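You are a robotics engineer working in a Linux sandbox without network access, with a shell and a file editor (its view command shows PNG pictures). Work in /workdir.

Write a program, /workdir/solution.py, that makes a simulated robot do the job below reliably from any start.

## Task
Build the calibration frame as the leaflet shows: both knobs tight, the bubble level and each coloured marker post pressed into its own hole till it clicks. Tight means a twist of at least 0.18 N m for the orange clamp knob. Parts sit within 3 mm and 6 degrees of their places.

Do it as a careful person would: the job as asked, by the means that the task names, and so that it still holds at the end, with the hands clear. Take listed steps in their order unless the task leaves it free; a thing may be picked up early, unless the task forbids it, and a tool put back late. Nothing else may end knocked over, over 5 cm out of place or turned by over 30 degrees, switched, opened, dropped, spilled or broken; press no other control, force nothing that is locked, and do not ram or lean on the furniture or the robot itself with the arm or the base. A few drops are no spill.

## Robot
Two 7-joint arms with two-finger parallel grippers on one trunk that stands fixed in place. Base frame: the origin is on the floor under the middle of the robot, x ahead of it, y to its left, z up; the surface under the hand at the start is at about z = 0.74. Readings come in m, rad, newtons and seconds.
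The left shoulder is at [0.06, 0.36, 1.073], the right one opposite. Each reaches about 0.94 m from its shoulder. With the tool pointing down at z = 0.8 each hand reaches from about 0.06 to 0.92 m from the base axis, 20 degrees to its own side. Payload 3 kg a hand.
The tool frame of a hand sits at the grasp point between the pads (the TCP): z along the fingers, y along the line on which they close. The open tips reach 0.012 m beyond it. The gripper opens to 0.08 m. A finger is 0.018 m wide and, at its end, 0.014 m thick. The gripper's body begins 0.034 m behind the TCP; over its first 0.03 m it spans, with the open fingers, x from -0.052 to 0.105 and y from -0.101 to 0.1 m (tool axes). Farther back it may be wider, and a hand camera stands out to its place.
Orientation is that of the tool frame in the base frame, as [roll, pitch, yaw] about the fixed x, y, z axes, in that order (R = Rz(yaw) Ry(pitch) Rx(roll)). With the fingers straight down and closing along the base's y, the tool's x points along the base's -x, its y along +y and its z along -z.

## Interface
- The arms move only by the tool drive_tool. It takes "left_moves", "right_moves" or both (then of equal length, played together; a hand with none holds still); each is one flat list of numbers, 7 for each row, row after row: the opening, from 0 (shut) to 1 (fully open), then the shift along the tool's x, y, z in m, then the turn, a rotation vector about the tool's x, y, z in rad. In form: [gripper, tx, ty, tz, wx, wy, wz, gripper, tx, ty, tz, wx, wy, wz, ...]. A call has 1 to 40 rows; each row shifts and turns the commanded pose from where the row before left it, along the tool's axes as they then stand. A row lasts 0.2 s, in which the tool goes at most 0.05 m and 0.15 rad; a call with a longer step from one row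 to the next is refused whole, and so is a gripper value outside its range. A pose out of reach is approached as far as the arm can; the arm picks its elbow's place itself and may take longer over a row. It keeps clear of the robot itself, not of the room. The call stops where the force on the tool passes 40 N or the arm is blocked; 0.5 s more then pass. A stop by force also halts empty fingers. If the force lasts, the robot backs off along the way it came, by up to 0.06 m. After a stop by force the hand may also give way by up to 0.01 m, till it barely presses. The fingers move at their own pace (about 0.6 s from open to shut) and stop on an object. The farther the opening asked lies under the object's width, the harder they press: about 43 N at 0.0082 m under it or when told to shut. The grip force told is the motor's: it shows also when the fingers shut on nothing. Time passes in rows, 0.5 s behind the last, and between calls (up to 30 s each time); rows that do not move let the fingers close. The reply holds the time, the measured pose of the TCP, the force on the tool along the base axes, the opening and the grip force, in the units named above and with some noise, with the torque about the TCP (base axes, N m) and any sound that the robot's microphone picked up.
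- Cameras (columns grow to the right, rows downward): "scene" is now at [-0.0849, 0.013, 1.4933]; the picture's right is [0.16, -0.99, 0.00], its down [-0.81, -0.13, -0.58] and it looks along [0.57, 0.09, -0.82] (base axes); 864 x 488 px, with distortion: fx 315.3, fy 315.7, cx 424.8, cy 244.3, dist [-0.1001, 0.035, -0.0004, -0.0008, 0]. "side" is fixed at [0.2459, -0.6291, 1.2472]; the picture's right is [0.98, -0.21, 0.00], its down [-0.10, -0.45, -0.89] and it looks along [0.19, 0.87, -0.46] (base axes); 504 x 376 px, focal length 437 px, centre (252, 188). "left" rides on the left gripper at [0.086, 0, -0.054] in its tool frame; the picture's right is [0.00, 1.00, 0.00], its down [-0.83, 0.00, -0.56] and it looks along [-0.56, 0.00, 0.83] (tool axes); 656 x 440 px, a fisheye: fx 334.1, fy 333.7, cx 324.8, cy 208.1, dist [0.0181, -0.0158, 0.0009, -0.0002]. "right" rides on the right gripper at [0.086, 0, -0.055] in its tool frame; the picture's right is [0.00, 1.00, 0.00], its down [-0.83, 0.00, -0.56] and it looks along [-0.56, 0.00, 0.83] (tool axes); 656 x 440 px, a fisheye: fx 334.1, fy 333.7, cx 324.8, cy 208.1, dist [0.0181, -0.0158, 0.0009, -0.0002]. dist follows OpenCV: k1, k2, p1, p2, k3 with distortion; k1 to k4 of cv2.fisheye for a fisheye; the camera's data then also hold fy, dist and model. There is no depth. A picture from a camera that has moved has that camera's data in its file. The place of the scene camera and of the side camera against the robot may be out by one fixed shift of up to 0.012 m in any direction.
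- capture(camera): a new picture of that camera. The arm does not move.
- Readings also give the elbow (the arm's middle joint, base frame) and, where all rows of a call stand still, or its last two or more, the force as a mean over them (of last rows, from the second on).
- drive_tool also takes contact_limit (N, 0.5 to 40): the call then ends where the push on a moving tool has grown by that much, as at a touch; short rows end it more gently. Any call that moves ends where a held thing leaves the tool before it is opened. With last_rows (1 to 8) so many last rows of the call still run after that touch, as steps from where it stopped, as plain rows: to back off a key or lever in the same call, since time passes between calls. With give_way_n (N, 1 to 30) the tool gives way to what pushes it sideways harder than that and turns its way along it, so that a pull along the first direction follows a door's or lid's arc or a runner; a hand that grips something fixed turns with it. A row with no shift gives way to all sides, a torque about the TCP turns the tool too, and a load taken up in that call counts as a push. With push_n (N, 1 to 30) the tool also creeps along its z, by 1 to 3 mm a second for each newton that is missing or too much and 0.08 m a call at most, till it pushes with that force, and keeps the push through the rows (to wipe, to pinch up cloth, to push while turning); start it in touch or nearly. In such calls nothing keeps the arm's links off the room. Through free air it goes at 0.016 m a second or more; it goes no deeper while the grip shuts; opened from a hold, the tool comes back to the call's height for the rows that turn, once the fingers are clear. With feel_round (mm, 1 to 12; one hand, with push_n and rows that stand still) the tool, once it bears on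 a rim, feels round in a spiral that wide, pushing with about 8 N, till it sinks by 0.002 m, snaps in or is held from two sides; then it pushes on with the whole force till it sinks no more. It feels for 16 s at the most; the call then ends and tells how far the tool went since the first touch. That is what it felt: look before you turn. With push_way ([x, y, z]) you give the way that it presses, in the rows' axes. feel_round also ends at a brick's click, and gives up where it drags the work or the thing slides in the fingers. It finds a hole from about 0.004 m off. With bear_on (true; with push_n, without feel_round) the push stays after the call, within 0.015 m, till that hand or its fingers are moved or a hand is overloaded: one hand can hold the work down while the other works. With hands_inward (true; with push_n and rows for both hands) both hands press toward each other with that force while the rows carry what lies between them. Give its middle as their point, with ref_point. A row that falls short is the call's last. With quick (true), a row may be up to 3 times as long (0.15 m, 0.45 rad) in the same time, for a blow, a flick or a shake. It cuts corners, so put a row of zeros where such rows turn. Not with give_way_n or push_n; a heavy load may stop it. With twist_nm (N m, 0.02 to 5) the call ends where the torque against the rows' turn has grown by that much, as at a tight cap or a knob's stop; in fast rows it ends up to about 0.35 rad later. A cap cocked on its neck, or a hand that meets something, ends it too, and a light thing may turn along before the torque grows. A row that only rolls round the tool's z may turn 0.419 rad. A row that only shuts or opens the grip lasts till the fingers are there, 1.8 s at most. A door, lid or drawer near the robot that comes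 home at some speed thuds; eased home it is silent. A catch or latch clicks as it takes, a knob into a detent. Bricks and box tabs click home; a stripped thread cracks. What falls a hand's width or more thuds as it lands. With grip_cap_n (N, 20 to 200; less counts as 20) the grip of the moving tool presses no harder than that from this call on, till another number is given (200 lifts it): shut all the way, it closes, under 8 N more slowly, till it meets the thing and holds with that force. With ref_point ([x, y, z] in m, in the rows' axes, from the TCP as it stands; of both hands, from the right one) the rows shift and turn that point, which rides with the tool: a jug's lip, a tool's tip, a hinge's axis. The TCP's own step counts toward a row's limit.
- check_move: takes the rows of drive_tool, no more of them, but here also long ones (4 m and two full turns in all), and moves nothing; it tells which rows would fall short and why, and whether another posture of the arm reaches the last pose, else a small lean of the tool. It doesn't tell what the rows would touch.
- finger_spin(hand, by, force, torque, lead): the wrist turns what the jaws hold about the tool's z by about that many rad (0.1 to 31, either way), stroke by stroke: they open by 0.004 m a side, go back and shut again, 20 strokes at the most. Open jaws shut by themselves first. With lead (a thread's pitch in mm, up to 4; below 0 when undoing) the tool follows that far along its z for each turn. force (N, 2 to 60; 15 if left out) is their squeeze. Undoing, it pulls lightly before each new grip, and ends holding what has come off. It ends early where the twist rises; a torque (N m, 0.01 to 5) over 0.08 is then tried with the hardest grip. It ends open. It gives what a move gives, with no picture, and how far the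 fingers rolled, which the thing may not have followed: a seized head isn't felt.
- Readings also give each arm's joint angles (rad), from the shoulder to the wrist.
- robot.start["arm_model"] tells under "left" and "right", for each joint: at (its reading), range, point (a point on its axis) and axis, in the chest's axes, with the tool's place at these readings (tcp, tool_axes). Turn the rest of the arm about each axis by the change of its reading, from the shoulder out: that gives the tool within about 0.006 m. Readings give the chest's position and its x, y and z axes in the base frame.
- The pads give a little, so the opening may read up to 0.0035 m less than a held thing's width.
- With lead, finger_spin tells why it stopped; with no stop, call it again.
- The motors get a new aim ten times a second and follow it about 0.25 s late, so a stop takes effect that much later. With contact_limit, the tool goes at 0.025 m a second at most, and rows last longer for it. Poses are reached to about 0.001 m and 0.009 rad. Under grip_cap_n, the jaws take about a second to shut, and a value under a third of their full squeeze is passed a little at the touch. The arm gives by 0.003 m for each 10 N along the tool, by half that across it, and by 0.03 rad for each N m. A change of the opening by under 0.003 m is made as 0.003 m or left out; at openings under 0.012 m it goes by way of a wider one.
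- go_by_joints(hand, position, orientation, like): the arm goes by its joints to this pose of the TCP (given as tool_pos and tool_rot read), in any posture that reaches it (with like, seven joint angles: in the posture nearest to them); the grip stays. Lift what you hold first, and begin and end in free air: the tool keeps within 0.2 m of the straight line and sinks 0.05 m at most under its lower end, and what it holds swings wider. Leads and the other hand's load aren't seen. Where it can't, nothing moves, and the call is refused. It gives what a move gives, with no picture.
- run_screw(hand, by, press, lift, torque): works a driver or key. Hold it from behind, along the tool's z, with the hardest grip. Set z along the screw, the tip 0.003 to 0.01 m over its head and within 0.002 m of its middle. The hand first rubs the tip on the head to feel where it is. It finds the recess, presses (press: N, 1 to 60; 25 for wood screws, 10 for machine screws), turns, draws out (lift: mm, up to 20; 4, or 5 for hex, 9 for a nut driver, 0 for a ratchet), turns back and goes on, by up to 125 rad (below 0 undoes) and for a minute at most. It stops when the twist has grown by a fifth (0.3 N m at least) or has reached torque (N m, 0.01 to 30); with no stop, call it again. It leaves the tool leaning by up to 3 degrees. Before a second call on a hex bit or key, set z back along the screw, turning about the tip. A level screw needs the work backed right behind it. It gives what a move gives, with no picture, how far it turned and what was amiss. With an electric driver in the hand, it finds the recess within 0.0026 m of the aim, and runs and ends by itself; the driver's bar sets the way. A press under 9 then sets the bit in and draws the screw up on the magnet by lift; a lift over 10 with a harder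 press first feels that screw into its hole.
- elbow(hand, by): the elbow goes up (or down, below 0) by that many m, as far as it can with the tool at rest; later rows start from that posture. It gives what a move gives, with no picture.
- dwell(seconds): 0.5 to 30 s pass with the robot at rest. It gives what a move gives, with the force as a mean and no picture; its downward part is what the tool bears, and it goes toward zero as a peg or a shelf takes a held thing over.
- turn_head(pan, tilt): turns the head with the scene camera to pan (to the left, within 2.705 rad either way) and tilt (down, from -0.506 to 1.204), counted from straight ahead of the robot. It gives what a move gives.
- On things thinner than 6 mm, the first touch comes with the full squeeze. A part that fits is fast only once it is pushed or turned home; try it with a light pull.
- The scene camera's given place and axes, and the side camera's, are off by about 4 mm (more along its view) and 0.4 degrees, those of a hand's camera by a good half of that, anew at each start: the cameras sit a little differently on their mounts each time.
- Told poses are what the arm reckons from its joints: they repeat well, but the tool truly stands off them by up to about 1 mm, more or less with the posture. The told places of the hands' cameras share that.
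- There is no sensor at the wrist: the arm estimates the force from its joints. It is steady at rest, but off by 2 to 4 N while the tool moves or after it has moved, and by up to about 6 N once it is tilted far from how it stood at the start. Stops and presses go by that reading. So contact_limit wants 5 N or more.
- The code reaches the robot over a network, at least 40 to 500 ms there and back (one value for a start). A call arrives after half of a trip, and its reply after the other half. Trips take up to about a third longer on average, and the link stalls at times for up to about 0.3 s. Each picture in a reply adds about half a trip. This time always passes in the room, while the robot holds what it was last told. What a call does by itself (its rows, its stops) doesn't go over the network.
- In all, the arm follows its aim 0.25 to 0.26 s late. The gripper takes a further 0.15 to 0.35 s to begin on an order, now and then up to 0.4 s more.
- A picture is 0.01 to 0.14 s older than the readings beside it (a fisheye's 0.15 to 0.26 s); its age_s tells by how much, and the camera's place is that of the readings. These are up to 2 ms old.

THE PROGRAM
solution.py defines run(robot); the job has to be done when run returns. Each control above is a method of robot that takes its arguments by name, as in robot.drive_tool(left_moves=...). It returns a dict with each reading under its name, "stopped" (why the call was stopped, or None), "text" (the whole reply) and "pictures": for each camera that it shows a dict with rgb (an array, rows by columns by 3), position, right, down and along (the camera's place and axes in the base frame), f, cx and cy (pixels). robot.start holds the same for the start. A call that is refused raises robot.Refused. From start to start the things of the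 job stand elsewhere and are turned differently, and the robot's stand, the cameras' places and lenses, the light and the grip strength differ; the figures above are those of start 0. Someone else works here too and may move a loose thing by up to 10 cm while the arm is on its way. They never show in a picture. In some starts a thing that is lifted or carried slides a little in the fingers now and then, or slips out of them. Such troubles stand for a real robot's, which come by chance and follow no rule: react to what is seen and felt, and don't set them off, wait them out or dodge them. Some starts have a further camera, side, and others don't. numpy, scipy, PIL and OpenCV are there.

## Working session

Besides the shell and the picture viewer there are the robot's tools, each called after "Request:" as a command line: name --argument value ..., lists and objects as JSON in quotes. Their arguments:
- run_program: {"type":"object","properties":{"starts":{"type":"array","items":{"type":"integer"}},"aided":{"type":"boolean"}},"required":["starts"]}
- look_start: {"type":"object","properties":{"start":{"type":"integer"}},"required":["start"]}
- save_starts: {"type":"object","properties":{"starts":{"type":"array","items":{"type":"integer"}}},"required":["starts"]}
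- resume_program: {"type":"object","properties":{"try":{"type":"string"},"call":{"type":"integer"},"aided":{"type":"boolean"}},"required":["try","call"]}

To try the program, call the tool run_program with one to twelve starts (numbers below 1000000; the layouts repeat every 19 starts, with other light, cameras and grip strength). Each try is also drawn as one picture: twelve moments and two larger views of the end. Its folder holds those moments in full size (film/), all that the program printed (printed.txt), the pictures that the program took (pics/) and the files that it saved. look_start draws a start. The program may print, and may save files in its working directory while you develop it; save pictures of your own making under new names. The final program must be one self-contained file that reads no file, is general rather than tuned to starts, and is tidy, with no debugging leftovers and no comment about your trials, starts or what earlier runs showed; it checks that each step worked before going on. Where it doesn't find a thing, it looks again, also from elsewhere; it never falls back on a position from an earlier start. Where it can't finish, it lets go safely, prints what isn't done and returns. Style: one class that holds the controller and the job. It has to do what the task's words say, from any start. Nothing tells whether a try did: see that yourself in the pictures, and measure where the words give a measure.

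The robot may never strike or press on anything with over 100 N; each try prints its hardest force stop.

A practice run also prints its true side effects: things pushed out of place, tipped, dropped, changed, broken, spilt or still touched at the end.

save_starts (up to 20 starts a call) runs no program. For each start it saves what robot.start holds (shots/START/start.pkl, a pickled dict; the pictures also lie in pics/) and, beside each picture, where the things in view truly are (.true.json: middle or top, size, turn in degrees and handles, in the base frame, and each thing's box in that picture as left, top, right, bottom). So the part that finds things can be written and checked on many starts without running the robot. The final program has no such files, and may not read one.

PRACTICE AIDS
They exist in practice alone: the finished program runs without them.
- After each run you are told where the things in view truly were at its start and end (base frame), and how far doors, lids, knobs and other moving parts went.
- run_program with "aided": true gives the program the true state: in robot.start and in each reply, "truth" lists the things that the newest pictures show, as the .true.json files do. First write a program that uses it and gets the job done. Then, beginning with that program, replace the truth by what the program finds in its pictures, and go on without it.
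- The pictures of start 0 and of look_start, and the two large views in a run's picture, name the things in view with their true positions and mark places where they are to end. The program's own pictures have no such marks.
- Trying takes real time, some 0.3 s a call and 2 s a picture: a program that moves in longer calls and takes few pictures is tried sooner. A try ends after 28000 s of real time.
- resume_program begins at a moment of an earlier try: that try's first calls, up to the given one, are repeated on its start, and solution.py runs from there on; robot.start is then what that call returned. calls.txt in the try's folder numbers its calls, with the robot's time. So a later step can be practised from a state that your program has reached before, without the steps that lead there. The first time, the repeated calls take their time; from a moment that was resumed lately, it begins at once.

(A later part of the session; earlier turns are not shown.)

```bash
cd /workdir; ls; ls dev; wc -l dev/*.py; cat dev/build.sh; cat dev/a_model.py
```

```text
dev
pics
runs
shots
solution.py
start0
truth.txt
a_model.py
b_vision.py
base.py
build.sh
c_plan.py
cam.py
d_robot.py
g1.py
g2.py
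g3.py
g4.py
geo.py
layouts.py
par1.pkl
par2.pkl
par3.pkl
t1.py
t2.py
t3.py
t4.py
t5.py
t6.py
t7.py
t8.py
t9.py
tools.py
trailer.py
   347 dev/a_model.py
   386 dev/b_vision.py
    88 dev/base.py
   308 dev/c_plan.py
    40 dev/cam.py
   514 dev/d_robot.py
    14 dev/g1.py
    35 dev/g2.py
    13 dev/g3.py
    20 dev/g4.py
    73 dev/geo.py
    14 dev/layouts.py
    17 dev/t1.py
    13 dev/t2.py
    15 dev/t3.py
    15 dev/t4.py
    12 dev/t5.py
    16 dev/t6.py
    37 dev/t7.py
     8 dev/t8.py
     9 dev/t9.py
    44 dev/tools.py
    74 dev/trailer.py
  2112 total
#!/bin/bash
cd /workdir
cat dev/a_model.py dev/b_vision.py dev/c_plan.py dev/d_robot.py > solution.py
if [ "$1" != final ]; then cat dev/trailer.py >> solution.py; [ -n "$1" ] && cat "$1" >> solution.py; fi
python -c "import solution" && wc -l solution.py
"""Builds the calibration frame: corner piece, two arms, two knobs, bubble level and five posts.

The hand cameras find every part by fitting a model of it to their pictures. The corner piece is
put where both arms can work on the whole frame, and the parts follow in the leaflet's order.
Lengths are in metres, angles in radians, and poses are 4 x 4 matrices.
"""
from collections import namedtuple
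from contextlib import suppress
from functools import lru_cache
from itertools import product
from types import SimpleNamespace

import cv2
import numpy as np
from scipy.ndimage import distance_transform_edt, gaussian_filter1d
from scipy.spatial import cKDTree
from scipy.spatial.transform import Rotation

TABLE = 0.74
HANDS = ("left", "right")
SIDE = {"left": 1, "right": -1}
OTHER = {"left": "right", "right": "left"}
EX, EY, EZ = np.eye(3)
SAME = np.eye(4)


def changed(record, **values):
    return SimpleNamespace(**vars(record) | values)


# ---------------------------------------------------------------- poses

def pose(place=(0, 0, 0), turn=(0, 0, 0)):
    """A pose from a place and either a rotation vector or a matrix of axes."""
    out = np.eye(4)
    turn = np.asarray(turn, float)
    out[:3, :3] = turn if turn.ndim == 2 else cv2.Rodrigues(turn)[0]
    out[:3, 3] = place
    return out


def flat(x, y, z, yaw=0.0):
    """Level poses; the arguments may be arrays."""
    x, y, z, yaw = np.broadcast_arrays(x, y, z, yaw)
    out = np.tile(SAME, x.shape + (1, 1))
    out[..., 0, 0] = out[..., 1, 1] = np.cos(yaw)
    out[..., 0, 1], out[..., 1, 0] = -np.sin(yaw), np.sin(yaw)
    out[..., :3, 3] = np.stack([x, y, z], -1)
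    return out


def inverse(frames):
    return np.linalg.inv(frames)


def moved(frames, shift):
    out = frames.copy()
    out[..., :3, 3] += shift
    return out


def carry(frames, points):
    """Points given in one or many frames, in the axes those frames are given in."""
    points = np.asarray(points, float)
    origins = frames[..., :3, 3] if points.ndim == 1 else frames[..., None, :3, 3]
    return points @ np.swapaxes(frames[..., :3, :3], -1, -2) + origins


def turn_of(frame):
    return Rotation.from_matrix(frame[:3, :3]).as_rotvec()


def yaw_of(frames):
    return np.arctan2(frames[..., 1, 0], frames[..., 0, 0])


def norm(vectors):
    return np.sqrt(np.square(vectors).sum(-1))


def unit(vectors):
    return vectors / (norm(vectors)[..., None] + 1e-12)


def wrap(angle):
    return (angle + np.pi) % (2 * np.pi) - np.pi


def ramp(value, zero, one):
    return np.clip((value - zero) / (one - zero), 0, 1)


def grid(*axes):
    return np.stack(np.meshgrid(*axes, indexing="ij"), -1).reshape(-1, len(axes))


def spokes(count, first=0.0, last=2 * np.pi):
    angles = first + (np.arange(count) + 0.5) * (last - first) / count
    return np.stack([np.cos(angles), np.sin(angles), 0 * angles], 1)


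# ---------------------------------------------------------------- solids

Solid = namedtuple("Solid", "kind centre half colour")
ROUND_AXES = {"box": 0, "rod": 2, "ball": 3}


def box(x, y, z, colour=None):
    limits = np.sort([x, y, z], axis=1)
    return Solid("box", limits.mean(1), np.diff(limits)[:, 0] / 2, colour)


def rod(radius, low, high, colour=None, x=0.0, y=0.0):
    half = np.array([radius, radius, (high - low) / 2])
    return Solid("rod", np.array([x, y, (low + high) / 2]), half, colour)


def ball(radius, z, colour=None):
    return Solid("ball", z * EZ, np.full(3, radius), colour)


def span(solid, eye, rays, grow):
    """Where the rays from the eye enter and leave the solid; they miss it if not near < far."""
    start, half, axes = eye - solid.centre, solid.half + grow, ROUND_AXES[solid.kind]
    rays = np.where(np.abs(rays) < 1e-9, 1e-9, rays)
    low, high = (-half - start) / rays, (half - start) / rays
    near, far = np.minimum(low, high).max(-1), np.maximum(low, high).min(-1)
    if axes:
        rays, start = rays[..., :axes], start[:axes]
        a, b = (rays * rays).sum(-1), rays @ start
        root = np.sqrt(np.maximum(b * b - a * (start @ start - half[0] ** 2), 0))
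        near, far = np.maximum(near, (-b - root) / a), np.minimum(far, (-b + root) / a)
    return near, far


def hidden(points, eye, blockers, grow=0.0015):
    """Which points lie behind one of the (pose, solids) blockers as seen from the eye."""
    out = np.zeros(points.shape[:-1], bool)
    for frame, solids in blockers:
        start, rays = (eye - frame[:3, 3]) @ frame[:3, :3], (points - eye) @ frame[:3, :3]
        for solid in solids:
            near, far = span(solid, start, rays, grow)
            out |= (near < far) & (near < 1) & (near > 0)
    return out


def distance(solid, points):
    """Distance of points from the solid, zero inside it."""
    offset = np.abs(points - solid.centre)
    if solid.kind == "ball":
        return np.maximum(norm(offset) - solid.half[0], 0)
    if solid.kind == "rod":
        offset = np.stack([norm(offset[..., :2]), offset[..., 2]], -1)
    return norm(np.maximum(offset - solid.half[-offset.shape[-1]:], 0))


def skin(solid, pitch, grow=0.0):
    """Points on the surface of the solid."""
    half, axes = solid.half + grow, ROUND_AXES[solid.kind]
    points = grid(*(np.linspace(-h, h, int(2 * h / pitch) + 2) for h in half))
    points = points[np.isclose(np.abs(points), half).any(1)]
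    if axes:
        points[:, :axes] = unit(points[:, :axes]) * np.abs(points[:, :axes]).max(1, keepdims=True)
    return points + solid.centre


# ---------------------------------------------------------------- the kit

Mark = namedtuple("Mark", "colour points along outward")
Probe = namedtuple("Probe", "colour points test")
Shape = namedtuple("Shape", "solids marks probes rests")

PLATE, SOCKET_TOP, BAR_TOP, STUD_TOP = 0.014, 0.022, 0.026, 0.037
DOWEL, STUD, BAR_START, BAR_HALF = 0.037, 0.069, 0.024, 0.013
KNOB_HEIGHT, LEVEL_HEIGHT = 0.013, 0.020
PIN, COLLAR, BALL = 0.0095, 0.026, 0.0095
RACK_TOP, RACK_HOLES = 0.014, 0.048 * np.arange(-2, 3)
ARMS = {"long arm": (0.245, 0.0), "short arm": (0.175, np.pi / 2)}
KNOBS = {"first knob": "long arm", "second knob": "short arm"}
POSTS = {"green post": ("short arm", 0.118, 0.058), "red post": ("short arm", 0.158, 0.093),
         "yellow post": ("long arm", 0.175, 0.070), "white post": ("long arm", 0.125, 0.081),
         "blue post": ("long arm", 0.228, 0.106)}
STEPS = (("long arm",), ("short arm",), tuple(KNOBS), ("level",), ("green post", "red post"),
         ("yellow post", "blue post", "white post"))
PARTS = sum(STEPS, ())
LEAFLETS = ("leaflet", "other leaflet")


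def circle(colour, centre, radius, directions, side=1):
    """A level arc with the colour inside it, or outside it if side is -1."""
    return Mark(colour, centre + radius * directions, np.cross(EZ, directions), side * directions)


def line(colour, start, end, outward):
    """A straight edge with the colour on the side away from outward."""
    start, end = np.array(start, float), np.array(end, float)
    count = int(np.clip(norm(end - start) / 0.003, 3, 30))
    points = start + np.linspace(0.06, 0.94, count)[:, None] * (end - start)
    return Mark(colour, points, np.tile(unit(end - start), (count, 1)), np.tile(outward, (count, 1)))


def outline(colour, corners, z):
    corners = np.array([(x, y, z) for x, y in corners])
    return [line(colour, a, b, np.cross(unit(b - a), EZ)) for a, b in zip(corners, np.roll(corners, -1, 0))]


def patch(colour, points):
    """Points that have to show the colour."""
    return Probe(colour, np.array(points, float)[:, None], "has")


def halo(colour, marks, every, gap):
    """Places beside the edges that must not show the colour both at their top and on the table."""
    points = np.vstack([(mark.points + gap * mark.outward)[every // 3::every] for mark in marks])
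    return Probe(colour, np.stack([points, points * (1, 1, 0)], 1), "lacks")


def colour_of(post):
    return post.split()[0]


def corner_shape():
    solids = [box((-0.025, 0.086), (-0.025, 0.025), (0, PLATE)), box((-0.025, 0.025), (0.025, 0.086), (0, PLATE)),
              box((0.025, 0.0375), (0.025, 0.0375), (0, PLATE)), rod(0.0185, PLATE, SOCKET_TOP)]
    for x, y in np.eye(2):
        solids += [rod(0.003, PLATE, SOCKET_TOP, None, x * DOWEL, y * DOWEL),
                   rod(0.003, PLATE, STUD_TOP, None, x * STUD, y * STUD)]
    marks = outline("grey", [(-0.025, -0.025), (0.086, -0.025), (0.086, 0.025), (0.05, 0.025),
                             (0.025, 0.05), (0.025, 0.086), (-0.025, 0.086)], PLATE)
    leg = grid((0.019, 0.05, 0.08, -0.019), (0.019, -0.019), [PLATE])
    probes = [patch("grey", np.vstack([leg, leg[2:6, [1, 0, 2]]])), halo("grey", marks, 8, 0.006)]
    return Shape(solids, marks, probes, [SAME])


def arm_shape(name):
    end, wide = ARMS[name][0], (-BAR_HALF, BAR_HALF)
    solids = [box((BAR_START, end), wide, (PLATE, BAR_TOP), "black"),
              box((0.089, 0.101), wide, (0, PLATE)), box((end - 0.013, end - 0.001), wide, (0, PLATE))]
    marks, rings = [], []
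    for post, (arm, x, _) in POSTS.items():
        if arm == name:
            centre = np.array([x, 0, BAR_TOP])
            ends = np.vstack([spokes(8, -0.8, 0.8), -spokes(8, -0.8, 0.8)])
            marks += [circle("bright", centre, 0.0084, spokes(28), -1), circle("bright", centre, 0.0107, ends)]
            rings.append(patch(colour_of(post), centre + 0.0095 * spokes(6)))
    bar = grid(np.roll(np.linspace(BAR_START + 0.006, end - 0.004, 7), -2), (-0.007, 0.007), [0.02])
    sides = outline("black", [(BAR_START, -BAR_HALF), (end, -BAR_HALF), (end, BAR_HALF), (BAR_START, BAR_HALF)], BAR_TOP)
    rests = [SAME] + [pose(BAR_HALF * EZ, roll * EX) for roll in (-np.pi / 2, np.pi / 2)]
    return Shape(solids, marks, [patch("black", bar), halo("black", sides, 5, 0.006)] + rings, rests)


def post_shape(name):
    length, colour = POSTS[name][2], colour_of(name)
    solids = [rod(0.0073, PIN, COLLAR, colour), rod(0.004, COLLAR, length - 2 * BALL + 0.001, colour),
              ball(BALL, length - BALL, "grey"), rod(0.0028, 0, PIN)]
    body = np.r_[0.018, 0.013, 0.023, np.linspace(0.03, length - 0.024, 3)]
    around = 0.016 * spokes(6) + (COLLAR + length - 2 * BALL) / 2 * EZ
    probes = [patch(colour, body[:, None] * EZ), patch("grey", (length - BALL) * EZ + 0.005 * spokes(4)),
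              Probe(colour.replace("white", "grey"), around[:, None], "lacks")]
    slope = (BALL - 0.0073) / (length - BALL - PIN)
    return Shape(solids, [], probes, [pose((0.0073 - slope * PIN) * EZ, (np.pi / 2 - slope) * EY)])


def knob_shape():
    top = KNOB_HEIGHT * EZ
    probes = [patch("orange", top + 0.009 * spokes(8)), halo("orange", [circle("", top, 0.0137, spokes(8))], 1, 0.005)]
    return Shape([rod(0.0137, 0, KNOB_HEIGHT, "orange")], [circle("black", top, 0.0031, spokes(12))], probes, [SAME])


def level_shape():
    vial = circle("lime", LEVEL_HEIGHT * EZ, 0.0105, spokes(36))
    probes = [patch("lime", LEVEL_HEIGHT * EZ + 0.007 * spokes(8)), halo("lime", [vial], 4, 0.005)]
    return Shape([rod(0.013, 0, LEVEL_HEIGHT)], [vial], probes, [SAME])


def rack_shape():
    sides = outline("wood", [(-0.128, -0.019), (0.128, -0.019), (0.128, 0.019), (-0.128, 0.019)], RACK_TOP)
    probes = [patch("wood", grid((0.024, -0.122, -0.072, 0.072, 0.122), (-0.012, 0.012), [RACK_TOP])),
              halo("wood", sides, 6, 0.006)]
    return Shape([box((-0.128, 0.128), (-0.019, 0.019), (0, RACK_TOP), "wood")], [], probes, [SAME])


def leaflet_shape():
    """The sheet stands along z of its own frame and rests leaning back."""
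    marks = [line("grey", (0, y, 0), (0, y + 0.14, 0), -EZ) for y in (-0.21, -0.07, 0.07)]
    marks += [line("grey", (0, y, 0), (0, y, 0.12), np.sign(y) * EY) for y in (-0.21, 0.21)]
    foot = grid([0], np.roll(np.linspace(-0.2, 0.2, 11), 6), [0.01])
    flank = grid([0], (-0.2, 0.2), (0.01, 0.04, 0.07))
    before = foot - (0.007, 0, 0.02)
    probes = [Probe("grey", np.stack([foot, before], 1), "step"), patch("table", before),
              Probe("grey", np.stack([flank, flank * (1, 1.11, 1)], 1), "step")]
    return Shape([box((0, 0.004), (-0.21, 0.21), (0, 0.33))], marks, probes, [pose(turn=0.61 * EY)])


SHAPES = {"corner": corner_shape(), "level": level_shape(), "rack": rack_shape(),
          **{name: arm_shape(name) for name in ARMS}, **{name: knob_shape() for name in KNOBS},
          **{name: post_shape(name) for name in POSTS}, **{name: leaflet_shape() for name in LEAFLETS}}


@lru_cache(None)
def cloud(name, pitch=0.005):
    return np.vstack([skin(solid, pitch) for solid in SHAPES[name].solids])


@lru_cache(None)
def middle_of(name):
    return cloud(name).mean(0) if name in ARMS or name == "corner" else cloud(name).mean(0) * EZ


def base_of(name):
    """The part that this one is fitted to."""
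    return POSTS[name][0] if name in POSTS else "corner"


def seat_of(name):
    """Where a part belongs, in the frame of the part it is fitted to."""
    if name in ARMS:
        return flat(0, 0, 0, ARMS[name][1])
    if name in POSTS:
        return pose((POSTS[name][1], 0, BAR_TOP - PIN))
    if name in KNOBS:
        return seat_of(KNOBS[name]) @ pose((STUD, 0, BAR_TOP))
    return pose(PLATE * EZ)


def assembled(corner, names=PARTS):
    """The poses of the corner piece and of these parts once they are fitted."""
    poses = {"corner": corner}
    for name in PARTS:
        poses[name] = poses[base_of(name)] @ seat_of(name)
    return {name: poses[name] for name in ("corner", *names)}


def finger_solids(opening):
    solids = []
    for side in (-1, 1):
        gap = side * opening / 2
        solids += [box((-0.009, 0.009), (gap, gap + side * 0.014), (-0.005, 0.012)),
                   box((-0.01, 0.01), (gap + side * 0.008, gap + side * 0.021), (-0.015, -0.005)),
                   box((-0.011, 0.011), (gap + side * 0.011, gap + side * 0.027), (-0.034, -0.015))]
    return solids


PALM = [box((-0.021, 0.021), (-0.104, 0.104), (-0.05, -0.034)), box((-0.031, 0.031), (-0.104, 0.104), (-0.125, -0.05)),
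        box((-0.053, -0.02), (-0.019, 0.019), (-0.083, -0.043)), box((-0.047, 0.047), (-0.09, 0.09), (-0.165, -0.105)),
        rod(0.055, -0.3, -0.165)]
CAMERA = [box((0.07, 0.112), (-0.017, 0.017), (-0.082, -0.046)), box((0.025, 0.08), (-0.006, 0.006), (-0.098, -0.066))]
```

```bash
cd /workdir; cat dev/b_vision.py
```

```text
# ---------------------------------------------------------------- pictures

FOUND, EXPECTED = 0.48, 0.27


def project(view, points):
    """Pixels of base-frame points in a fisheye view."""
    local = (points - view.eye[:3, 3]) @ view.eye[:3, :3]
    radius = norm(local[..., :2]) + 1e-12
    angle = np.arctan2(radius, local[..., 2])
    bent = angle * np.polyval(view.lens, np.minimum(angle * angle, 2))
    return local[..., :2] * (bent / radius)[..., None] * view.focal + view.middle


def rays_of(view, pixels):
    offset = (pixels - view.middle) / view.focal
    bent = angle = norm(offset) + 1e-12
    for _ in range(4):
        angle = bent / np.polyval(view.lens, angle * angle)
    rays = np.concatenate([offset * (np.sin(angle) / bent)[..., None], np.cos(angle)[..., None]], -1)
    return rays @ view.eye[:3, :3].T


def sample(image, pixels, how=cv2.INTER_LINEAR):
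    places = pixels.astype(np.float32).reshape(len(pixels), -1, 2)
    return cv2.remap(image, places, None, how).reshape(pixels.shape[:-1])


def free_pixels(view, blockers):
    """1 where the view reaches the table's level past the blockers, else 0."""
    rows, columns = view.size
    pixels = np.stack(np.meshgrid(np.arange(0, columns, 4), np.arange(0, rows, 4)), -1) + 1.5
    eye, rays = view.eye[:3, 3], rays_of(view, pixels)
    points = eye + rays * ((TABLE - eye[2]) / np.minimum(rays[..., 2], -0.05))[..., None]
    free = ~hidden(points, eye, blockers, 0.002) & (norm(pixels - view.middle) < 1.02 * view.focal[0])
    return cv2.resize(free.astype(np.float32), (columns, rows), interpolation=cv2.INTER_NEAREST)


def table_colour(pixels):
    """The commonest colour among the brighter pixels."""
    pixels = pixels[pixels.mean(1) >= 0.25 * np.percentile(pixels.mean(1), 90)] + 1e-4
    tint = np.log(pixels[:, ::2] / pixels[:, 1:2])
    middle = np.median(tint, 0)
    for reach in (0.25, 0.15, 0.1):
        gaps = norm(tint - middle)
        near = gaps <= max(reach, gaps.min())
        middle = np.median(tint[near], 0)
    return np.median(pixels[near], 0)


def eye_of(picture):
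    return pose(picture["position"], np.stack([picture[key] for key in ("right", "down", "along")], 1))


def make_view(picture, fix, blockers, table=None):
    """A hand camera's picture with its geometry and with its colours told against the table top."""
    view = SimpleNamespace(eye=eye_of(picture) @ fix, blockers=blockers, size=picture["rgb"].shape[:2],
                           focal=np.array([picture["f"], picture["fy"]]), lens=[*picture["dist"][::-1], 1.0],
                           middle=np.array([picture["cx"], picture["cy"]]))
    view.free = free_pixels(view, view.blockers)
    light = cv2.GaussianBlur((picture["rgb"].astype(np.float32) / 255) ** 2.2, (0, 0), 0.7)
    view.table = table_colour(light[::4, ::4][view.free[::4, ::4] > 0]) if table is None else table
    light /= view.table
    level = light.mean(-1)
    r, g, b = np.moveaxis((light + 0.02) / (3 * level[..., None] + 0.06), -1, 0)
    view.edges = {"bright": light.max(-1), "black": -level, "grey": 2 * (b - r), "red": 2 * (r - g),
                  "orange": 2 * (r - b), "wood": 2 * (r - b), "green": 3 * (g - r), "yellow": 2 - 6 * b,
                  "blue": 2 * (b - r), "lime": 2 * (g - b), "white": 2 * (b - r) + 1.5 * np.minimum(level, 0.3)}
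    lit = ramp(level, 0.08, 0.2)
    view.colours = {"table": ramp(np.abs(b - r + 0.045) + np.abs(g - 1 / 3), 0.125, 0.09) * ramp(level, 0.12, 0.25),
                    "black": ramp(level, 0.2, 0.08),
                    "grey": ramp(b - r, 0.035, 0.08) * ramp(b, 0.65, 0.55) * ramp(g, 0.38, 0.34) * lit,
                    "orange": ramp(r - g, 0.12, 0.24) * ramp(g, 0.32, 0.29) * ramp(g, 0.13, 0.18) * lit,
                    "red": ramp(r - g, 0.25, 0.45) * ramp(g, 0.22, 0.17),
                    "yellow": ramp(g - b, 0.15, 0.28) * ramp(r - g, 0, 0.05) * ramp(g, 0.355, 0.385),
                    "lime": ramp(g - r, 0.02, 0.1) * ramp(r - b, -0.02, 0.04) * ramp(level, 0.25, 0.45),
                    "green": ramp(g - r, 0.15, 0.3) * ramp(g - b, 0.08, 0.2) * ramp(r, 0.3, 0.25),
                    "blue": ramp(b - g, 0.18, 0.35),
                    "wood": ramp(r - b, 0.12, 0.2) * ramp(np.abs(g - 0.335), 0.06, 0.035)}
    view.colours["white"] = np.maximum(view.colours["grey"], 0.65 * view.colours["table"])
    return view


def solids_of(poses, without=None):
    return [(frame, SHAPES[name].solids) for name, frame in poses.items() if name != without]


def masked(views, poses):
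    """The views without the pixels that these things cover."""
    return [changed(view, free=view.free * free_pixels(view, solids_of(poses))) for view in views]


# ---------------------------------------------------------------- searching by colour

def shown(views, probe, frames, blockers=()):
    """The share of a probe's visible points that look as they should, for each of the frames."""
    count, heights = probe.points.shape[:2]
    points = carry(frames, probe.points.reshape(-1, 3)).reshape(-1, count, heights, 3)
    total = weight = 0
    for view in views:
        pixels = project(view, points)
        if probe.test == "step":
            value = ramp(sample(view.edges[probe.colour], pixels) @ (1, -1), 0.03, 0.09)
        else:
            value = sample(view.colours[probe.colour], pixels).min(-1)
        free = (sample(view.free, pixels) * ~hidden(points, view.eye[:3, 3], blockers, 0.001)).min(-1)
        total = total + (free * (1 - value if probe.test == "lacks" else value)).sum(-1)
        weight = weight + free.sum(-1)
    return (total + (0.06 if probe.test == "lacks" else 0.03) * count) / (weight + 0.12 * count)


def likeness(views, name, frames, others=None):
    """From 0 to 1, how well the part's colours match the pictures at each of the frames."""
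    blockers = solids_of(others or {}, name)
    body, second, *rest = (shown(views, probe, frames, blockers) for probe in SHAPES[name].probes)
    if name in ARMS:
        return body * second * (0.6 + 0.4 * np.mean(rest, 0))
    return body * np.prod([second, *rest], 0) ** (1 / (1 + len(rest)))


def search(views, name, cells, count=3):
    """The likeliest resting poses of a thing among the table's cells, best first."""
    shape, found = SHAPES[name], []
    key = shape.probes[0]._replace(points=shape.probes[0].points[:1])
    size = norm(np.ptp(cloud(name), axis=0))
    pitch = np.clip(size / 20, 0.005, 0.015)
    yaws = np.arange(0, 2 * np.pi, min(3 * pitch / size, 0.26))
    if name in KNOBS or name == "level":
        yaws = np.zeros(1)
    elif name in LEAFLETS:
        yaws = np.linspace(-0.7, 0.7, 15)
    for rest in shape.rests:
        rest = moved(rest, -carry(rest, key.points[0, 0]) * (1, 1, 0))

        def frames(states):
            return flat(states[:, 0], states[:, 1], TABLE, states[:, 2]) @ rest

        heat = np.concatenate([shown(views, key, frames(part)) for part in np.array_split(cells * (1, 1, 0), 4)])
        seeds = cells[np.argsort(-heat)[:np.count_nonzero(heat > 0.3)], :2]
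        seeds = seeds[np.sort(np.unique(np.round(seeds / pitch), axis=0, return_index=True)[1])[:500]]
        if not len(seeds):
            continue
        states = np.c_[np.repeat(seeds, len(yaws), 0), np.tile(yaws, len(seeds))]
        scores = likeness(views[::1 + (len(states) * len(views) > 40000)], name, frames(states))
        for _ in range(2 * count):
            state = states[scores.argmax()]
            scores[(norm(states[:, :2] - state[:2]) < 3 * pitch) & (np.abs(wrap(states[:, 2] - state[2])) < 0.5)] = -1
            for step in pitch * np.array([1, 0.7, 0.5, 0.3, 0.15]):
                tries = state + grid(*[(0, -step, step)] * 3) * (1, 1, 2 / size * (len(yaws) > 1))
                values = likeness(views, name, frames(tries))
                state = tries[values.argmax()]
            found.append((values.max(), frames(state[None])[0]))
    return [frame for _, frame in sorted(found, key=lambda entry: -entry[0])[:count]]


# ---------------------------------------------------------------- fitting edges

def silhouette(solid, eye):
    """The outline of one solid as seen from the eye, all in the frame of its part."""
    sight, half, marks = eye - solid.centre, solid.half, []
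    if solid.kind == "ball":
        axis, slant = unit(sight), min(half[0] / norm(sight), 1)
        across = unit(np.cross(axis, np.eye(3)[np.abs(axis).argmin()]))
        ring = spokes(36) @ np.stack([across, np.cross(axis, across), axis])
        outward = ring * np.sqrt(1 - slant ** 2) + axis * slant
        return [Mark(solid.colour, solid.centre + half[0] * outward, np.cross(axis, ring), outward)]
    if solid.kind == "rod":
        facing = np.arctan2(sight[1], sight[0])
        wide = np.arccos(min(half[0] / (norm(sight[:2]) + 1e-9), 1))
        for end in (-1, 1):
            limits = (wide, 2 * np.pi - wide) if end * sight[2] > half[2] else (-wide, wide)
            ring = spokes(int(np.ptp(limits) * 5) + 1, *np.add(limits, facing))
            rim = circle(solid.colour, solid.centre + end * half[2] * EZ, half[0], ring)
            marks.append(rim._replace(outward=unit(ring + end * EZ)))
            if wide > 0.3:
                outward = spokes(1, facing + end * wide, facing + end * wide)[0]
                middle = solid.centre + half[0] * outward
                marks.append(line(solid.colour, middle - half[2] * EZ, middle + half[2] * EZ, outward))
        return marks
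    for axis, signs in product((0, 1), product((-1, 1), repeat=2)):
        others = [1 - axis, 2]
        if (sight[others] * signs > half[others]).sum() == 1:
            outward = np.zeros(3)
            outward[others] = signs
            middle, reach = solid.centre + outward * half, np.eye(3)[axis] * (half - 0.002)
            marks.append(line(solid.colour, middle - reach, middle + reach, unit(outward)))
    return marks


def visible_edges(name, eye):
    """The marks and outlines of a part that its own body neither hides nor backs."""
    shape, marks = SHAPES[name], []
    for mark in shape.marks:
        if name in LEAFLETS or eye[2] > mark.points[0, 2]:
            above = [solid for solid in shape.solids if solid.centre[2] - solid.half[2] > mark.points[0, 2] - 1e-6]
            marks.append((mark, ~hidden(mark.points, eye, [(SAME, above if name == "corner" else [])])))
    for solid in shape.solids:
        for mark in silhouette(solid, eye) if solid.colour else []:
            keep = np.ones(len(mark.points), bool)
            for other in shape.solids:
                near, far = span(other, eye, mark.points - eye, 0.0008)
                keep &= (near >= far) | (other is solid)
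            marks.append((mark, keep))
    return [Mark(mark.colour, *(part[keep] for part in mark[1:])) for mark, keep in marks if keep.any()]


def find_edges(view, name, frame, reach, blockers):
    """Pairs each visible edge point of the part with the strongest step across it in the picture.

    Each row holds the point, its gap from the step in pixels, how that gap grows as the point
    moves, the step's strength and the number of its colour.
    """
    rows, steps = [np.zeros((0, 9))], np.arange(-reach - 2, reach + 2.01, 0.5)
    for mark in visible_edges(name, carry(inverse(frame), view.eye[:3, 3])):
        points = carry(frame, mark.points)
        pixels, *shifted = project(view, points + 1e-4 * np.eye(4, 3, -1)[:, None])
        flow = np.stack([(other - pixels) / 1e-4 for other in shifted], -1)
        along, outward = ((flow @ (ways @ frame[:3, :3].T)[..., None])[..., 0] for ways in mark[2:])
        normals = unit(along)[:, ::-1] * (1, -1)
        normals *= np.sign((normals * outward).sum(1, keepdims=True))
        profile = sample(view.edges[mark.colour], pixels[:, None] + steps[:, None] * normals[:, None], cv2.INTER_CUBIC)
        slope = -2 * gaussian_filter1d(profile, 1.5, axis=1, order=1)[:, 3:-3]
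        best = (slope * (1 - 0.4 * (steps[3:-3] / reach) ** 2))[:, 1:-1].argmax(1) + 1
        before, top, after = (slope[np.arange(len(best)), best + k] for k in (-1, 0, 1))
        peak = np.clip(0.25 * (before - after) / np.minimum(before - 2 * top + after, -1e-9), -1, 1)
        strength = 0.7 * ramp(top, 0.008, 0.05) if mark.colour in ("grey", "white") else ramp(top, 0.008, 0.1)
        inside = (pixels > 4).all(1) & (pixels < np.array(view.size[::-1]) - 5).all(1)
        inside &= norm(pixels - view.middle) < 1.02 * view.focal[0]
        rows.append(np.c_[points, -steps[3:-3][best] - peak, (normals[:, None] @ flow)[:, 0], strength,
                          np.full(len(best), list(view.edges).index(mark.colour))][inside])
    rows = np.vstack(rows)
    return rows[~hidden(rows[:, :3], view.eye[:3, 3], view.blockers + blockers)]


def motion_slopes(edges, centre):
    """How the edges' gaps grow with a shift of their part and with a turn of it about the centre."""
    return np.hstack([edges[:, 4:7], np.cross(edges[:, :3] - centre, edges[:, 4:7])])


def solve(edges, slopes, state, slack, reach):
    """One robust least-squares step; each colour's edges may also lie a little in or out."""
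    kinds = edges[:, 8:] == np.unique(edges[:, 8])
    gaps, slopes = edges[:, 3] - slopes @ state, np.hstack([slopes, kinds])
    values, prior = np.r_[state, np.zeros(kinds.shape[1])], np.eye(slopes.shape[1]) / 0.4 ** 2
    prior[:len(state), :len(state)] = np.linalg.inv(slack)
    for scale in np.geomspace(reach, max(0.5, reach / 6), 6):
        weighted = slopes.T * edges[:, 7] / (1 + ((gaps + slopes @ values) / scale) ** 2)
        values = np.linalg.solve(weighted @ slopes + prior, -weighted @ gaps)
    return values[:len(state)], (np.abs(gaps + slopes @ values) < 1.2) & (edges[:, 7] > 0.15)


def displaced(frame, centre, state):
    return pose(centre + state[:3], state[3:]) @ pose(-centre) @ frame


def spread(shifts, turns, axes=SAME[:3, :3]):
    """The covariance of a pose that may shift and turn by so much along and about the axes."""
    both = np.kron(np.eye(2), axes)
    return both @ np.diag(np.square([*shifts, *turns])) @ both.T


RESTING = spread((0.004, 0.004, 0.0002), (0.002, 0.002, 0.08))


def fit(views, parts, others, slack=RESTING, centre=None, reaches=(10, 5, 3, 2)):
    """Moves the parts as one onto their edges; gives a score from 0 to 1 and their new poses."""
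    if centre is None:
        centre = np.mean([carry(frame, middle_of(name)) for name, frame in parts.items()], 0)
    state, good, poses = np.zeros(6), [False], parts
    for reach in reaches:
        edges = np.vstack([find_edges(view, name, frame, reach, solids_of(others | poses, name))
                           for view in views for name, frame in poses.items()])
        if len(edges) < 12:
            break
        state, good = solve(edges, motion_slopes(edges, centre + state[:3]), state, slack, reach)
        poses = {name: displaced(frame, centre, state) for name, frame in parts.items()}
    colours = max(likeness(views, name, frame[None], others | poses)[0] for name, frame in poses.items())
    return colours * (0.4 + 0.6 * ramp(np.mean(good), 0.1, 0.7)), poses


def best_fit(views, name, starts, others, **options):
    """The score and pose of the best among the fits from these starts."""
    fits = [fit(views, {name: start}, others, **options) for start in starts]
    score, poses = max(fits, key=lambda entry: entry[0], default=(0, {}))
    return score, poses.get(name)


def find(views, name, cells, others):
    """The pose of a thing that rests among these cells, clear of the others, or None."""
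    score, frame = best_fit(views, name, search(masked(views, others), name, cells), others)
    return frame if score > FOUND else None


def calibrate(views, poses):
    """The error of a hand camera's mount that makes its views agree on the resting parts."""
    names = list(poses)
    centres = [carry(poses[name], middle_of(name)) for name in names]
    slack = np.kron(np.eye(len(names) + 1), RESTING)
    slack[:6, :6] = spread((0.0025, 0.0025, 0.005), [0.006] * 3)
    state, eyes = np.zeros(len(slack)), [view.eye for view in views]
    for reach in (6, 4, 2, 2):
        found, slopes = [], []
        for (k, name), view in product(enumerate(names), views):
            own = slice(6 * k + 6, 6 * k + 12)
            edges = find_edges(view, name, displaced(poses[name], centres[k], state[own]), reach, solids_of(poses, name))
            rows = np.zeros((len(edges), len(state)))
            rows[:, :6] = -motion_slopes(edges, view.eye[:3, 3]) @ np.kron(np.eye(2), view.eye[:3, :3])
            rows[:, own] = motion_slopes(edges, centres[k])
            found.append(edges)
            slopes.append(rows)
        state, _ = solve(np.vstack(found), np.vstack(slopes), state, slack, reach)
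        for view, eye in zip(views, eyes):
            view.eye = eye @ pose(state[:3], state[3:6])
    return pose(state[:3], state[3:6])


# ---------------------------------------------------------------- the table top

CELL, ORIGIN, EXTENT = 0.005, np.array([0.15, -0.85]), (200, 340)
CELLS = np.c_[ORIGIN + CELL * grid(*map(np.arange, EXTENT)), np.full(np.prod(EXTENT), TABLE)]


def bare_share(views):
    """For each cell, the share of the views that show bare table there; NaN where none shows it."""
    total = weight = 0
    for view in views:
        pixels = project(view, CELLS.reshape(*EXTENT, 3))
        free = sample(view.free, pixels)
        total, weight = total + free * sample(view.colours["table"], pixels), weight + free
    return total / np.where(weight > 0.5, weight, np.nan)


def opened(mask, size):
    return cv2.morphologyEx(mask.astype(np.uint8), cv2.MORPH_OPEN, np.ones((size, size)))


def table_depth(views):
    """How far each cell lies inside the table's outline."""
    contours, _ = cv2.findContours(opened(bare_share(views) > 0.7, 5), cv2.RETR_EXTERNAL, cv2.CHAIN_APPROX_SIMPLE)
    top = np.zeros(EXTENT, np.uint8)
    if contours:
        cv2.fillConvexPoly(top, cv2.convexHull(max(contours, key=cv2.contourArea)), 1)
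    return CELL * distance_transform_edt(top)


def cell_of(points, pitch=CELL):
    index = np.rint((points[..., :2] - ORIGIN) / pitch).astype(int)
    return tuple(np.clip(index[..., axis], 0, round(EXTENT[axis] * CELL / pitch) - 1) for axis in (0, 1))


def distances(poses, above=0.0):
    """For each cell, how far it is from whatever of these things stands higher than so much."""
    empty = np.ones(EXTENT, bool)
    empty[0, 0] = False
    for name, frame in poses.items():
        points = carry(frame, cloud(name))
        empty[cell_of(points[points[:, 2] > TABLE + above])] = False
    return CELL * distance_transform_edt(empty)


def take_stock(views, fitted):
    """Everything the views show: the things' poses, the parts still fitted, the table and clutter."""
    poses, depth = {}, table_depth(views)
    cells = CELLS[(depth.ravel() > 0) & (CELLS[:, 0] < 1.0) & (CELLS[:, 1] > -0.62)]
    scene = SimpleNamespace(poses=poses, fitted=[], depth=depth)
    for name in (*LEAFLETS, "rack", "corner"):
        frame = find(views, name, CELLS[np.abs(CELLS[:, 0] - 0.8) < 0.22] if name in LEAFLETS else cells, poses)
        if frame is not None:
            poses[name] = frame
    for name in PARTS:
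        seats = [poses[base_of(name)] @ seat_of(name)] if name in fitted and base_of(name) in poses else []
        holes = [poses["rack"] @ pose((x, 0, RACK_TOP - PIN)) for x in RACK_HOLES if name in POSTS and "rack" in poses]
        expected = assembled(poses["corner"], fitted) if "corner" in poses else {}
        for starts in (seats, holes):
            score, frame = best_fit(views, name, starts, expected | poses, reaches=(4, 2))
            if score > EXPECTED and name not in poses:
                poses[name] = frame
                scene.fitted += [name] * (starts is seats)
    for name in PARTS:
        frame = None if name in poses else find(views, name, cells, poses)
        if frame is not None:
            poses[name] = frame
    scene.clutter = opened((bare_share(masked(views, poses)) < 0.3) & (depth > 0.02) & (distances(poses) > 0.025), 3)
    return scene
```

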